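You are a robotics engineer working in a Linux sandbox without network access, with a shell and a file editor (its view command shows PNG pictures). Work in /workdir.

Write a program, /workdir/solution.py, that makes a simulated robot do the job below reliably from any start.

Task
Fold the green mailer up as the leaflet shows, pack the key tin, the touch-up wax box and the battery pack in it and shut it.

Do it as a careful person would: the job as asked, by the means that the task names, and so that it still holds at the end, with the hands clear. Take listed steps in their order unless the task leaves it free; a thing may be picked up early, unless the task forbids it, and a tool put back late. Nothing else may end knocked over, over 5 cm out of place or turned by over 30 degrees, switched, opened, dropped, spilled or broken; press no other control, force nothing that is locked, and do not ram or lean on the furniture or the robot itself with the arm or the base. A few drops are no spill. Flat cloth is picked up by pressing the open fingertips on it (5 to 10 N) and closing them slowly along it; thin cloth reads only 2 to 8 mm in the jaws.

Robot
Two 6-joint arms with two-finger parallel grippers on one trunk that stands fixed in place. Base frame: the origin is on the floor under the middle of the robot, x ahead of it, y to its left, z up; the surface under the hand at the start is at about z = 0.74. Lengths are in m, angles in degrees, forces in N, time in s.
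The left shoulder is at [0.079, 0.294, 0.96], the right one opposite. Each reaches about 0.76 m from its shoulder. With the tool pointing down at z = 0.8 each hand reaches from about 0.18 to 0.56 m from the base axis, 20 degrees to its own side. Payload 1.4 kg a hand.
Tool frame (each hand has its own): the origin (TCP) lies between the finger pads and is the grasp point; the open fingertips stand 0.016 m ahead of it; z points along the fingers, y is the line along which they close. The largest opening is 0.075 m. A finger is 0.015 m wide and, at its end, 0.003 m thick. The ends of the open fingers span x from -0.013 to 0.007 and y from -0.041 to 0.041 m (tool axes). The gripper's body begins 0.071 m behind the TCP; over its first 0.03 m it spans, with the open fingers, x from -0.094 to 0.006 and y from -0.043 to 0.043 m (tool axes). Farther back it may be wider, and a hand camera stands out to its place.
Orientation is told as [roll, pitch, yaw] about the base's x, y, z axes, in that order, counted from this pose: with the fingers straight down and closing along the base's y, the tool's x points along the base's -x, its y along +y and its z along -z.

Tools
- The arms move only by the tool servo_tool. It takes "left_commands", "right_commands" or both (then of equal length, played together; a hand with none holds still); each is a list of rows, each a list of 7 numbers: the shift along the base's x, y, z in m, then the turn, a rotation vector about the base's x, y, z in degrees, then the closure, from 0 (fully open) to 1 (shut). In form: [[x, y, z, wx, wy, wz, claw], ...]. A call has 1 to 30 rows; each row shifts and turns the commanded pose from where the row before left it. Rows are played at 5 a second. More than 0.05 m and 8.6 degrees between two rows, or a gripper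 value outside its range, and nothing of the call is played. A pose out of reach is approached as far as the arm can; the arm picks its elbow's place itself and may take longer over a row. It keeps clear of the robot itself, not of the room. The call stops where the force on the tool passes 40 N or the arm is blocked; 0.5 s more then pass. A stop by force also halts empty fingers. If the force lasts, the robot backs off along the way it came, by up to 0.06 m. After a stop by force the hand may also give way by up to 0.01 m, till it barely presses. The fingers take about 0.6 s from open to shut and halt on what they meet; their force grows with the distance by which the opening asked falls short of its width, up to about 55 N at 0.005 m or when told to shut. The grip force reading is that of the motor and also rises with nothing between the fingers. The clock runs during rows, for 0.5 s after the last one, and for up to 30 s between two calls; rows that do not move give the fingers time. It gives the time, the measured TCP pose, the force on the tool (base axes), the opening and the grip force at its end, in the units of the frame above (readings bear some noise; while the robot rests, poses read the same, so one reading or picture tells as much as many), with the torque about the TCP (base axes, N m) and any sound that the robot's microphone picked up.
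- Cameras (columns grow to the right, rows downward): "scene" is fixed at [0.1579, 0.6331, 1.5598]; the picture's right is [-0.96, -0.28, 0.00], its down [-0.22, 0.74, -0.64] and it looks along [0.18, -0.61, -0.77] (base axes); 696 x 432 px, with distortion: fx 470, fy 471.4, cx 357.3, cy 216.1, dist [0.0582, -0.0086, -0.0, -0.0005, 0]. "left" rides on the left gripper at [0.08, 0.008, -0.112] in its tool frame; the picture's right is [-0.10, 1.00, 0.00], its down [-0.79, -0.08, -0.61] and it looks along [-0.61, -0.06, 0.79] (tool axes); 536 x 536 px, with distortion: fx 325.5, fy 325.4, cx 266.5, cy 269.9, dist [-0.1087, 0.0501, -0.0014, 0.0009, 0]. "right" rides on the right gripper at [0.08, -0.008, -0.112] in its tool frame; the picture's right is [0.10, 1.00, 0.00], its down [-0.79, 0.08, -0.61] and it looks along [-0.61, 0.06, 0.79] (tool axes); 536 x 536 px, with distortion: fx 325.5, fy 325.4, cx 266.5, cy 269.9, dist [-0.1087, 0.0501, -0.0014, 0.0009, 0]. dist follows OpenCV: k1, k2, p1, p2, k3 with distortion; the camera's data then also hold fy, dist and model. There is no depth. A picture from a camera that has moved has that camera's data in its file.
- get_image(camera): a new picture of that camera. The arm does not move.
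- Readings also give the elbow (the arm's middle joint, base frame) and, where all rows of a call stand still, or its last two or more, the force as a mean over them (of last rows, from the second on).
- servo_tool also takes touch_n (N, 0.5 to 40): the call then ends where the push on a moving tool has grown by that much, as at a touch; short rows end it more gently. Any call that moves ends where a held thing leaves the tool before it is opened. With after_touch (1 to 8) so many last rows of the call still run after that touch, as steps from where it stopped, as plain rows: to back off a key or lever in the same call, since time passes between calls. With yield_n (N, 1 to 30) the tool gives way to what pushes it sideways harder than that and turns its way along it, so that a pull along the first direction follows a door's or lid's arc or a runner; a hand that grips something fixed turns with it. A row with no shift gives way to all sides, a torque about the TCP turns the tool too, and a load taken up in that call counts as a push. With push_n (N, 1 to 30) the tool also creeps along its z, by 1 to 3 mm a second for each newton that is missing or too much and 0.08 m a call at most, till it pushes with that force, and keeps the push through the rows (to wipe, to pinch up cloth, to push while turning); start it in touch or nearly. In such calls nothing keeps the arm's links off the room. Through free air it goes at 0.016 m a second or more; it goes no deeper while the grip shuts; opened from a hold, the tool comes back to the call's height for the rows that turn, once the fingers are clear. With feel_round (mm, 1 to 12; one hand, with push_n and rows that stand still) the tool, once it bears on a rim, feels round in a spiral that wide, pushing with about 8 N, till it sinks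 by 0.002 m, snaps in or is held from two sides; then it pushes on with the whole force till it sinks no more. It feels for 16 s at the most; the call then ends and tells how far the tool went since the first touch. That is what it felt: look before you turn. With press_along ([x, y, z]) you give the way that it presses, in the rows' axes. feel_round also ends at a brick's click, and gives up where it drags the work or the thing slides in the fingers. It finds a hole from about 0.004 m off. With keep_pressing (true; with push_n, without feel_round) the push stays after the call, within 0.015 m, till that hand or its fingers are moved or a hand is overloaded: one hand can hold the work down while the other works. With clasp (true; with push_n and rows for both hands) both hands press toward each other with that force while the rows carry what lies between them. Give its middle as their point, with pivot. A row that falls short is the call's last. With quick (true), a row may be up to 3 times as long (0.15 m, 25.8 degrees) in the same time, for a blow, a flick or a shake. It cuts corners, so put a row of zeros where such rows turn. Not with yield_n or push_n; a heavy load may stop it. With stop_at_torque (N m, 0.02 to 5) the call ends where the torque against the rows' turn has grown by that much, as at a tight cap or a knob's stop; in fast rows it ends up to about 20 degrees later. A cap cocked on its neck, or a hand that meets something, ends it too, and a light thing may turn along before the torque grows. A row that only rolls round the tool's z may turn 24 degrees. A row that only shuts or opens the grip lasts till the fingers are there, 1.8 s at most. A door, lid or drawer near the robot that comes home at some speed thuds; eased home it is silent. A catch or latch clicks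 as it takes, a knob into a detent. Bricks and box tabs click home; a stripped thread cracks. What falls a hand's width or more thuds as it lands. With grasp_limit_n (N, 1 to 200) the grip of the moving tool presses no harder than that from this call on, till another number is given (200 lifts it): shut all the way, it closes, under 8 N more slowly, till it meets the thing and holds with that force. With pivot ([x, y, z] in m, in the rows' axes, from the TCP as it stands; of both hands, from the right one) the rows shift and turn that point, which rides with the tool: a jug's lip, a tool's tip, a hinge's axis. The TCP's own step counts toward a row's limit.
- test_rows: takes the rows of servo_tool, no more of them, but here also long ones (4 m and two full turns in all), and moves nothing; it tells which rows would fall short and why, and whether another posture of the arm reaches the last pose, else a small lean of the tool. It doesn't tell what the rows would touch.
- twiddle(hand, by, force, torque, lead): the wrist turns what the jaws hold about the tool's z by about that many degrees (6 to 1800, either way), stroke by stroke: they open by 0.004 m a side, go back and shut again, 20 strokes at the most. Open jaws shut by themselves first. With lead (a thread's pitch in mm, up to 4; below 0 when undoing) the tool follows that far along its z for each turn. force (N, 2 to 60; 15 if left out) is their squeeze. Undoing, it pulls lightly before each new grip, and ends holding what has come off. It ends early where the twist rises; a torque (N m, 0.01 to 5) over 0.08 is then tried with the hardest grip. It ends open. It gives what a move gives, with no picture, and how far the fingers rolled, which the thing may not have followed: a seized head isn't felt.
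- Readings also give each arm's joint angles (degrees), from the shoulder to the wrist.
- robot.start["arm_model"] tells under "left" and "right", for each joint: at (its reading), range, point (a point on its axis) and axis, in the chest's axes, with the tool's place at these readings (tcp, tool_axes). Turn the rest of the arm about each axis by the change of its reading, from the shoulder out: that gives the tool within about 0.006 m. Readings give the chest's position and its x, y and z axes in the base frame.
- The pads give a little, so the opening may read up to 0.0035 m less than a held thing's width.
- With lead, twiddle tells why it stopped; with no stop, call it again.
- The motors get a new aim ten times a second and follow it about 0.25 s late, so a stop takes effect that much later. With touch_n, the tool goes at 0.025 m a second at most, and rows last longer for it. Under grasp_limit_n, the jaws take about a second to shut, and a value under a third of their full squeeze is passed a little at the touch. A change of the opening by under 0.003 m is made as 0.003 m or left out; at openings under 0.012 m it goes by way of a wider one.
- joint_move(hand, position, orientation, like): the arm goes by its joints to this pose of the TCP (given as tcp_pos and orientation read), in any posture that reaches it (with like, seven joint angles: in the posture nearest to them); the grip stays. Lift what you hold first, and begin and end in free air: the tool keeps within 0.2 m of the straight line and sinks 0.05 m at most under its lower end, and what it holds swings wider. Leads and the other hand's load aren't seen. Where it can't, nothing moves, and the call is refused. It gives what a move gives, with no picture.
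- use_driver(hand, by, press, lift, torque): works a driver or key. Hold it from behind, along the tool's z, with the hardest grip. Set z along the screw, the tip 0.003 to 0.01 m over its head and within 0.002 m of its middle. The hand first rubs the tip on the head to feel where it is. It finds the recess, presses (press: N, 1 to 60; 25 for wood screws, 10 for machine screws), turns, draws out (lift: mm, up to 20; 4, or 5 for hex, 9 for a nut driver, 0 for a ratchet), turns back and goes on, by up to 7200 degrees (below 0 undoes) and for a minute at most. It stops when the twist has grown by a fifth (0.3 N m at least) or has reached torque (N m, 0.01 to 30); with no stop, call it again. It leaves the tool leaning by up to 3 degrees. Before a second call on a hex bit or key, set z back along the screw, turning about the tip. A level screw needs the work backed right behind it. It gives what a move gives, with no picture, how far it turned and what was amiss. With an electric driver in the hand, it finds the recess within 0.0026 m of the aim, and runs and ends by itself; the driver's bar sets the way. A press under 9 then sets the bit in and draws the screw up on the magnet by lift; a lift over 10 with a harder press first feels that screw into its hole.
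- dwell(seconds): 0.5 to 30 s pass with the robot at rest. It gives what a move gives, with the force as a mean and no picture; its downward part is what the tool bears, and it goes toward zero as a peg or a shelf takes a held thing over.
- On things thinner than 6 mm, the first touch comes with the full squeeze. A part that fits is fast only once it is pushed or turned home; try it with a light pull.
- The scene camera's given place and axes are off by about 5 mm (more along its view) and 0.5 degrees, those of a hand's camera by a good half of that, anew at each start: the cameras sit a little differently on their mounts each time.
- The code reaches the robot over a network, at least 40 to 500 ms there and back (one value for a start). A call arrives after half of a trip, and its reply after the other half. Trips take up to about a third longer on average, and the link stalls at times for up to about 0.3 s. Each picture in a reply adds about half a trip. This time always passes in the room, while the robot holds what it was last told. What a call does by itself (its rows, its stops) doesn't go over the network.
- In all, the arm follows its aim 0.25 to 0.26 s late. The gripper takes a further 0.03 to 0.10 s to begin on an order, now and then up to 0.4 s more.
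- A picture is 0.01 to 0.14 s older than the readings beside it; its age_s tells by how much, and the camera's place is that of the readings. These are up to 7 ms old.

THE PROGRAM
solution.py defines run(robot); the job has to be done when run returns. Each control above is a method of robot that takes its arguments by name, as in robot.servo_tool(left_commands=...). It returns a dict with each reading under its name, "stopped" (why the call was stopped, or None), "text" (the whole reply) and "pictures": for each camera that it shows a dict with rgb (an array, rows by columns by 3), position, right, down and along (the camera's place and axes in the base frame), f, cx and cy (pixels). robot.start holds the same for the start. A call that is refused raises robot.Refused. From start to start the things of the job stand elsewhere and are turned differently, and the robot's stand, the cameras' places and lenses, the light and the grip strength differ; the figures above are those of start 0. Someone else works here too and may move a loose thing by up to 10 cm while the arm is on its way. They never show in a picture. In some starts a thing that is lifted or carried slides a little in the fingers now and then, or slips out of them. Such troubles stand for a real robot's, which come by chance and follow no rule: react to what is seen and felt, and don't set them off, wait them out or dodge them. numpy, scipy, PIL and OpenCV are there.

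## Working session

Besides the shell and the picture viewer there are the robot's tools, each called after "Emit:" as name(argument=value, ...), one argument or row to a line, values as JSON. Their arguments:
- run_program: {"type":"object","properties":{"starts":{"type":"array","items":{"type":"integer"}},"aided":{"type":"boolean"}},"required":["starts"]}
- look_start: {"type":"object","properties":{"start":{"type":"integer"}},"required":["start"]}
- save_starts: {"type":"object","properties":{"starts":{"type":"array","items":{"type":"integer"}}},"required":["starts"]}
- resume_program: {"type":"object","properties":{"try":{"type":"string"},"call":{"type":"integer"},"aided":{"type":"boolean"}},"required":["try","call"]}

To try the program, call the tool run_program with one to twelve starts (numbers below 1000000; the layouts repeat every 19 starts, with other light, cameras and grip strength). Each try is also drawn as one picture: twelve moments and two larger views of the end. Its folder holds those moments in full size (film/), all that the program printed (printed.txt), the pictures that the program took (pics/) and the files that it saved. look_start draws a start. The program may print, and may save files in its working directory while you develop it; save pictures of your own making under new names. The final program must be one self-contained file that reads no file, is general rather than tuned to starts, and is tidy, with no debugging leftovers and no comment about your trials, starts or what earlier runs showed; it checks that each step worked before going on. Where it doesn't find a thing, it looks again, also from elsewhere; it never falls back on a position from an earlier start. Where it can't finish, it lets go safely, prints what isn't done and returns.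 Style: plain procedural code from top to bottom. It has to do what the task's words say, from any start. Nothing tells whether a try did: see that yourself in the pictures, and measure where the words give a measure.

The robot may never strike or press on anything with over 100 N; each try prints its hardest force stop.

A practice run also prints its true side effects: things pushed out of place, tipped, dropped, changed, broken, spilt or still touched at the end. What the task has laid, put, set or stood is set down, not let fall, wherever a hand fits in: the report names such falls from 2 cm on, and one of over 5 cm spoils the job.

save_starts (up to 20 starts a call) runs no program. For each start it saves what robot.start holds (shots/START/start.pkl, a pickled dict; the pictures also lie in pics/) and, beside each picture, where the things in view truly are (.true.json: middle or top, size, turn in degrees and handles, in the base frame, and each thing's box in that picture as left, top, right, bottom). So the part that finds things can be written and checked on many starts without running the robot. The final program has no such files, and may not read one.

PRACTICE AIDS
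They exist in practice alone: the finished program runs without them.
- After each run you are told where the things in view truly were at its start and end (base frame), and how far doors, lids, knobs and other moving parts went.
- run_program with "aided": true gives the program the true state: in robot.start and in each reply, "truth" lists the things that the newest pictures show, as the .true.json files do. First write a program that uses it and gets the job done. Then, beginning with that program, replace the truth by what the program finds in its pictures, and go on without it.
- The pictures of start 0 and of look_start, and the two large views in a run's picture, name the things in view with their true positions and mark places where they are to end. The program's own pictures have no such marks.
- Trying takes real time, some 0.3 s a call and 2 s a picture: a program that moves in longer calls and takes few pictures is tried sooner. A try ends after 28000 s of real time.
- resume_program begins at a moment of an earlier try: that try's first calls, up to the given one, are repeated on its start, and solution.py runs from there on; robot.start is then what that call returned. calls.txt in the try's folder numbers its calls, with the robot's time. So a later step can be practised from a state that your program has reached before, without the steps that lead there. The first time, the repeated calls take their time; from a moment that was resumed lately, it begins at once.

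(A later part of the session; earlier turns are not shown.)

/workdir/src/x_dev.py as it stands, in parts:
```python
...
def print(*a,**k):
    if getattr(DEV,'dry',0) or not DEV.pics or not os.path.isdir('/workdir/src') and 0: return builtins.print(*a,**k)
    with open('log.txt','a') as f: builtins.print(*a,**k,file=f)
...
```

```bash
cd /workdir; for s in 238 242; do echo == $s; ls runs/095_start$s; ls runs/095_start$s/pics | sort -n | tail -62 | tr '\n' ' '; echo; done; sed -n '/^def carry/,/^# -* shutting/p' solution.py; cat dev/ov.py | head -30
```

```text
== 238
calls.txt
film
film.png
pics
printed.txt
solution.py
413_right.json 413_right.png 417_left.json 417_left.png 423_left.json 423_left.png 424_right.json 424_right.png 426_right.json 426_right.png 430_left.json 430_left.png 438_left.json 438_left.png 439_right.json 439_right.png 441_left.json 441_left.png 442_right.json 442_right.png 444_right.json 444_right.png 448_left.json 448_left.png 455_right.json 455_right.png 464_left.json 464_left.png 465_right.json 465_right.png 467_left.json 467_left.png 468_right.json 468_right.png 471_left.json 471_left.png 478_left.json 478_left.png 479_right.json 479_right.png 482_right.json 482_right.png 490_left.json 490_left.png 502_left.json 502_left.png 503_right.json 503_right.png 505_left.json 505_left.png 506_right.json 506_right.png 510_left.json 510_left.png 515_left.json 515_left.png 516_right.json 516_right.png 518_left.json 518_left.png 519_right.json 519_right.png 
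== 242
calls.txt
film
film.png
pics
printed.txt
solution.py
424_right.json 424_right.png 427_left.json 427_left.png 434_left.json 434_left.png 435_right.json 435_right.png 437_right.json 437_right.png 441_left.json 441_left.png 448_left.json 448_left.png 449_right.json 449_right.png 451_left.json 451_left.png 452_right.json 452_right.png 454_right.json 454_right.png 459_left.json 459_left.png 466_right.json 466_right.png 474_left.json 474_left.png 476_right.json 476_right.png 478_left.json 478_left.png 479_right.json 479_right.png 482_left.json 482_left.png 488_left.json 488_left.png 489_right.json 489_right.png 492_left.json 492_left.png 500_right.json 500_right.png 512_left.json 512_left.png 513_right.json 513_right.png 515_left.json 515_left.png 516_right.json 516_right.png 519_left.json 519_left.png 524_left.json 524_left.png 525_right.json 525_right.png 527_left.json 527_left.png 528_right.json 528_right.png 
def carry(h, rows):
    """Moves with a thing in the jaws, and checks that it is still there."""
    done = play({h: rows})
    check_held(h)
    if not done:
        raise Trouble("the hand was stopped with the %s" % S.carried.name)


def release(h):
    set_gap(h, S.carried.size[1] + 6)
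    S.carried = None


def in_the_way(size, places, route, margin=0):
    """Which places of a thing the blank touches on its route, or the hands at their work on it."""
    points = footprint(vec(*size) + 2 * margin, places)
    hit = np.zeros(points.shape[:2], bool)
    for start, end in zip(route, route[1:]):
        for place in np.linspace(start, end, 8):
            x, y, _ = np.moveaxis((points - [*place[:2], 0]) @ rz(place[2]), -1, 0)
            lid = end is not route[-1] or np.array_equal(place, start)
            hit |= (np.abs(y) < np.interp(x, (-137, -136, -76, -75, 75, 76, 235, 236, 305, 306),
                                          (-1, 164, 164, 244, 244, 164, 156, 100, 100, -1))) & (lid | (x < 165))
    for place, width in zip(route[1:], (38, 48)):
        x, y, _ = np.moveaxis(points - [*place[:2], 0], -1, 0)
        hit |= (np.abs(x - 12) < width) & (np.abs(y) < 305)
    return hit.any(1)


def free_place(h, thing, lean, route):
    """The nearest place on the table at which a thing is out of the way and easy to take again."""
    places = block(np.arange(260, 591 - thing.size[0] / 2, 8.0), route[-1][1] + SIDE[h] * np.arange(180, 400, 8.0), (0,))
    margin = table_margin(footprint(thing.size, places)).min(1)
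    cost = np.linalg.norm(places[:, :2] - thing.place[:2], axis=1) + 6 * np.maximum(35 - margin, 0)
    cost += 2000 * in_the_way(thing.size, places, route, 6)
    for other in S.things:
        if other is not thing:
            apart = np.abs(footprint(other.size, other.place)[0, :, None, :2] - places[:, :2]) - vec(*thing.size[:2]) / 2
            cost += 40 * np.maximum(-(apart - [14, 30]).max(2).min(0), 0)
    for i in np.argsort(cost):
        if margin[i] > 12 and min(room_for(h, places[i], thing.size, a) for a in (lean, 27)) > 6:
            return places[i]
    raise Trouble("there is no room for the %s" % thing.name)


def put_down(h, place, lean):
    thing = S.carried
    p, R = grip_pose(place, thing.size, lean)
    carry(h, arc(h, [(p + 40 * UP, R)]))
    carry(h, line(h, [(p + z * UP, R) for z in (25, 12, 6, 2, -2)]))
    release(h)
    thing.place = place
    glide(h, [(p + 25 * UP, R), (p + 80 * UP, R, OPENING)], 20)
    look_closely(h, thing)


def set_aside(thing, route):
    h = hand_for(thing)
    lean = pick(h, thing, ALL_LEANS)
    put_down(h, free_place(h, thing, lean, route), lean)


def lies_in_box(thing):
    return thing.place is not None and (np.abs(in_mailer_frame(vec(*thing.place[:2], TABLE))) < [50, 80, 1]).all()


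def floor_shown(shot, thing):
    """How much of the box's green floor shows where the thing should lie. The front wall hides its near half."""
    top = block(np.linspace(0.15, 0.4, 5), np.linspace(-0.3, 0.3, 5), (1,)) * thing.size + CARD * UP
    green, cover = shown_at([shot], [shot.green], placed(top, thing.place[None]))
    return green.sum() / max(cover.sum(), 1)


def pack(thing):
    h = hand_for(thing)
    swing(OTHER[h], far_pose(OTHER[h]))
    if best_grip(h, thing.place, thing.size, PACKING_LEANS)[0] < 5:
        set_aside(thing, [S.x[PLACE]])
    lean = pick(h, thing, PACKING_LEANS)
    R = rx(thing.roll) @ ry(-max(lean, 26)) @ DOWN
    point = vec(4, thing.slot, CARD + max(GRIP_HEIGHT, thing.size[2] - 14) + thing.size[1] / 2 * abs(np.sin(thing.roll * RAD)))
    p, axes = true_pose(h)
    out = max(265 - abs(in_mailer_frame(p)[1]), 0)
    carry(h, line(h, [(p + mailer_frame()[1] @ spot(h, 0, out, 0), axes)]))
    beside = at(spot(h, -15, 250, 55), R)
    carry(h, arc(h, [beside]))
    carry(h, line(h, [at(spot(h, -20, 170, 98), R)]))
    try:
        confirm(h)
    except Trouble:
        carry(h, line(h, [beside]))
        put_down(h, thing.place, lean)
        raise
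    carry(h, line(h, [at(vec(-20, thing.slot, 98), R)]))
    look(h)
    carry(h, line(h, [at(point + vec(-8, 0, 62), R), at(point + 12 * UP, R)], 20))
    carry(h, line(h, [at(point - 2 * UP, R)], 5))
    release(h)
    slide(h, [point + 25 * UP, vec(-20, thing.slot * 0.8, 95)], R, step=25)
    origin, axes = mailer_frame()
    thing.place = vec(*(origin + axes @ point)[:2], S.x[2])
    set_gap(h, OPENING)
    shot = take(h)
    slide(h, [spot(h, -25, 200, 115)], R)
    if floor_shown(shot, thing) > 0.7:
        find_things([thing])


# ---------------------------------------------------------------- shutting
import sys,cv2,numpy as np,glob
run=sorted(glob.glob(f'/workdir/runs/{sys.argv[1]}*'))[0]; ims=[]
H=int(sys.argv[3]) if len(sys.argv)>3 else 400
for k in sys.argv[2].split(','):
    if k[0]=='p':
        f=sorted(glob.glob(f'{run}/pics/*{int(k[1:]):03d}_*.png'))[0]; im=cv2.imread(f); im=(255*(im/255)**.75).astype(np.uint8)
        if 'scene' not in f: im=im[::-1,::-1][100:].copy()
    elif k[0]=='f': im=cv2.imread(sorted(glob.glob(f'{run}/film/*'))[int(k[1:])])
    else: im=cv2.imread(f'{run}/o{int(k):03d}.jpg')
    im=cv2.resize(im,(int(im.shape[1]*H/im.shape[0]),H),interpolation=cv2.INTER_AREA); cv2.putText(im,k,(4,16),0,.55,(0,255,255),2); ims.append(im)
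C=int(sys.argv[4]) if len(sys.argv)>4 else 3
rows=[np.hstack(ims[i:i+C]) for i in range(0,len(ims),C)]; W=max(r.shape[1] for r in rows)
cv2.imwrite('/workdir/v/a.png',np.vstack([np.pad(r,((0,0),(0,W-r.shape[1]),(0,0))) for r in rows]))
```

```bash
cd /workdir; python3 - <<'E'
import glob,cv2,os,numpy as np
for s,lo,hi,out in ((238,385,432,'a'),(242,322,375,'b')):
    fs=[f for f in sorted(glob.glob(f'runs/095_start{s}/pics/*.png')) if lo<=int(os.path.basename(f).split('_')[0])<=hi]
    ims=[]
    for f in fs:
        im=cv2.imread(f); im=(255*(im/255)**.7).astype(np.uint8)
        if 'scene' not in f: im=im[::-1,::-1][100:].copy()
        im=cv2.resize(im,(270,220),interpolation=cv2.INTER_AREA); cv2.putText(im,os.path.basename(f)[:-4],(4,16),0,.5,(0,255,255),2); ims.append(im)
    while len(ims)%6: ims.append(ims[0]*0)
    cv2.imwrite(f'v/{out}.png',np.vstack([np.hstack(ims[i:i+6]) for i in range(0,len(ims),6)])); print(s,len(fs))
E
```

```text
238 14
242 15
```

View /workdir/v/a.png

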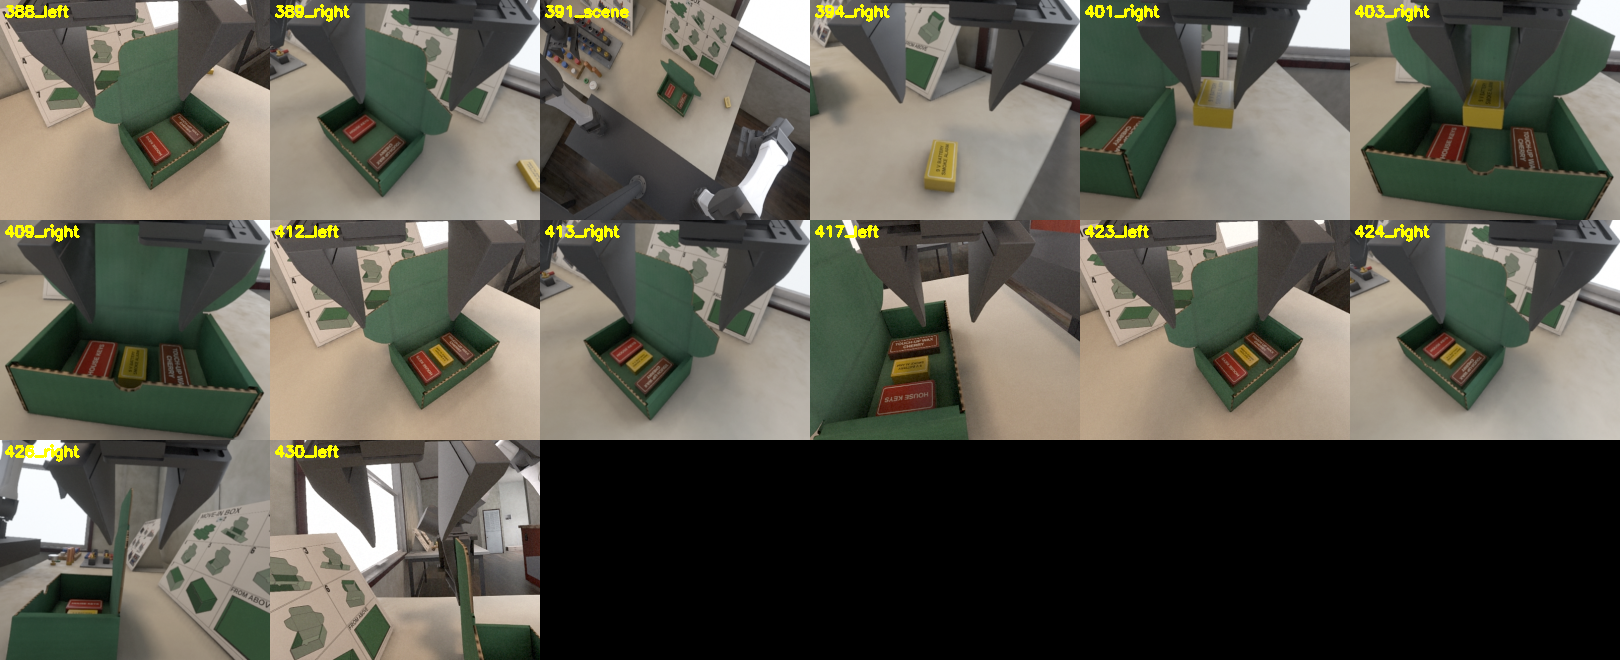

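View /workdir/v/b.png

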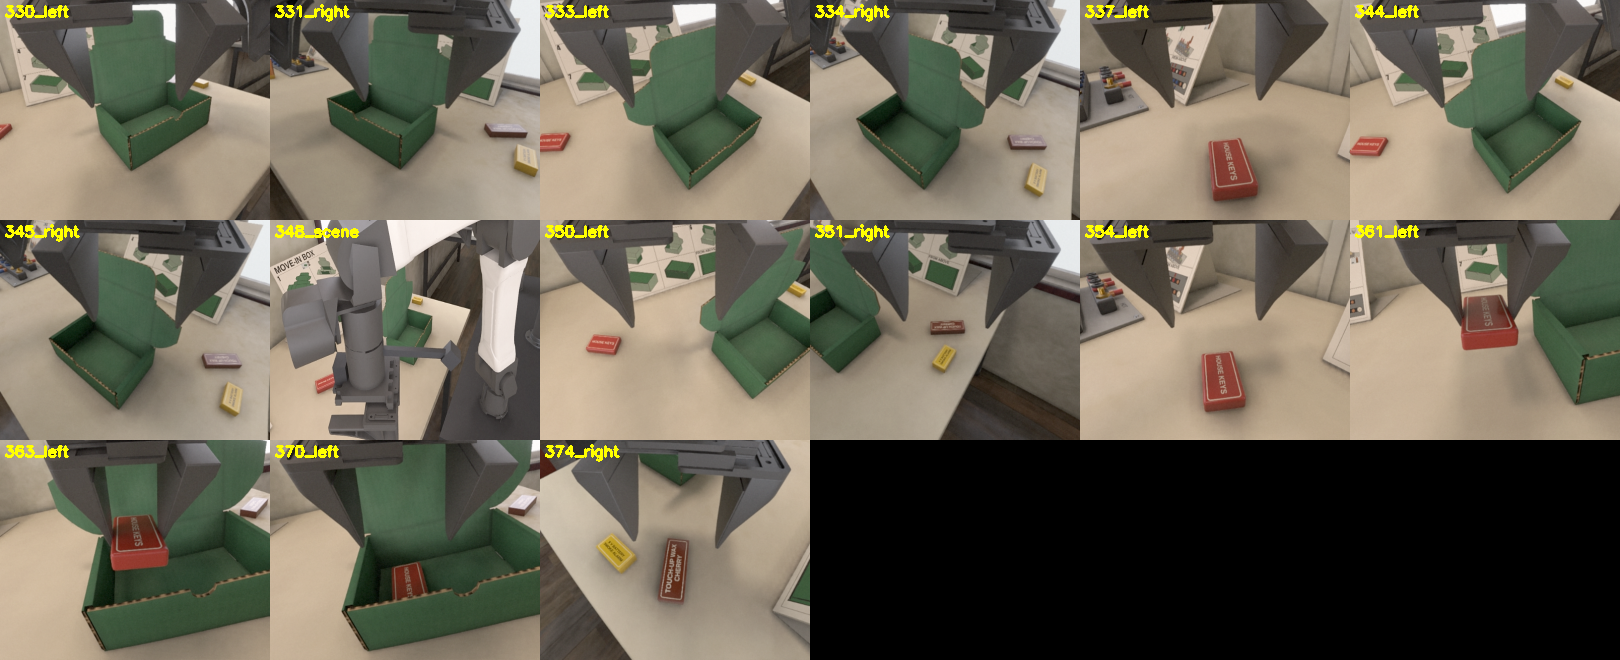

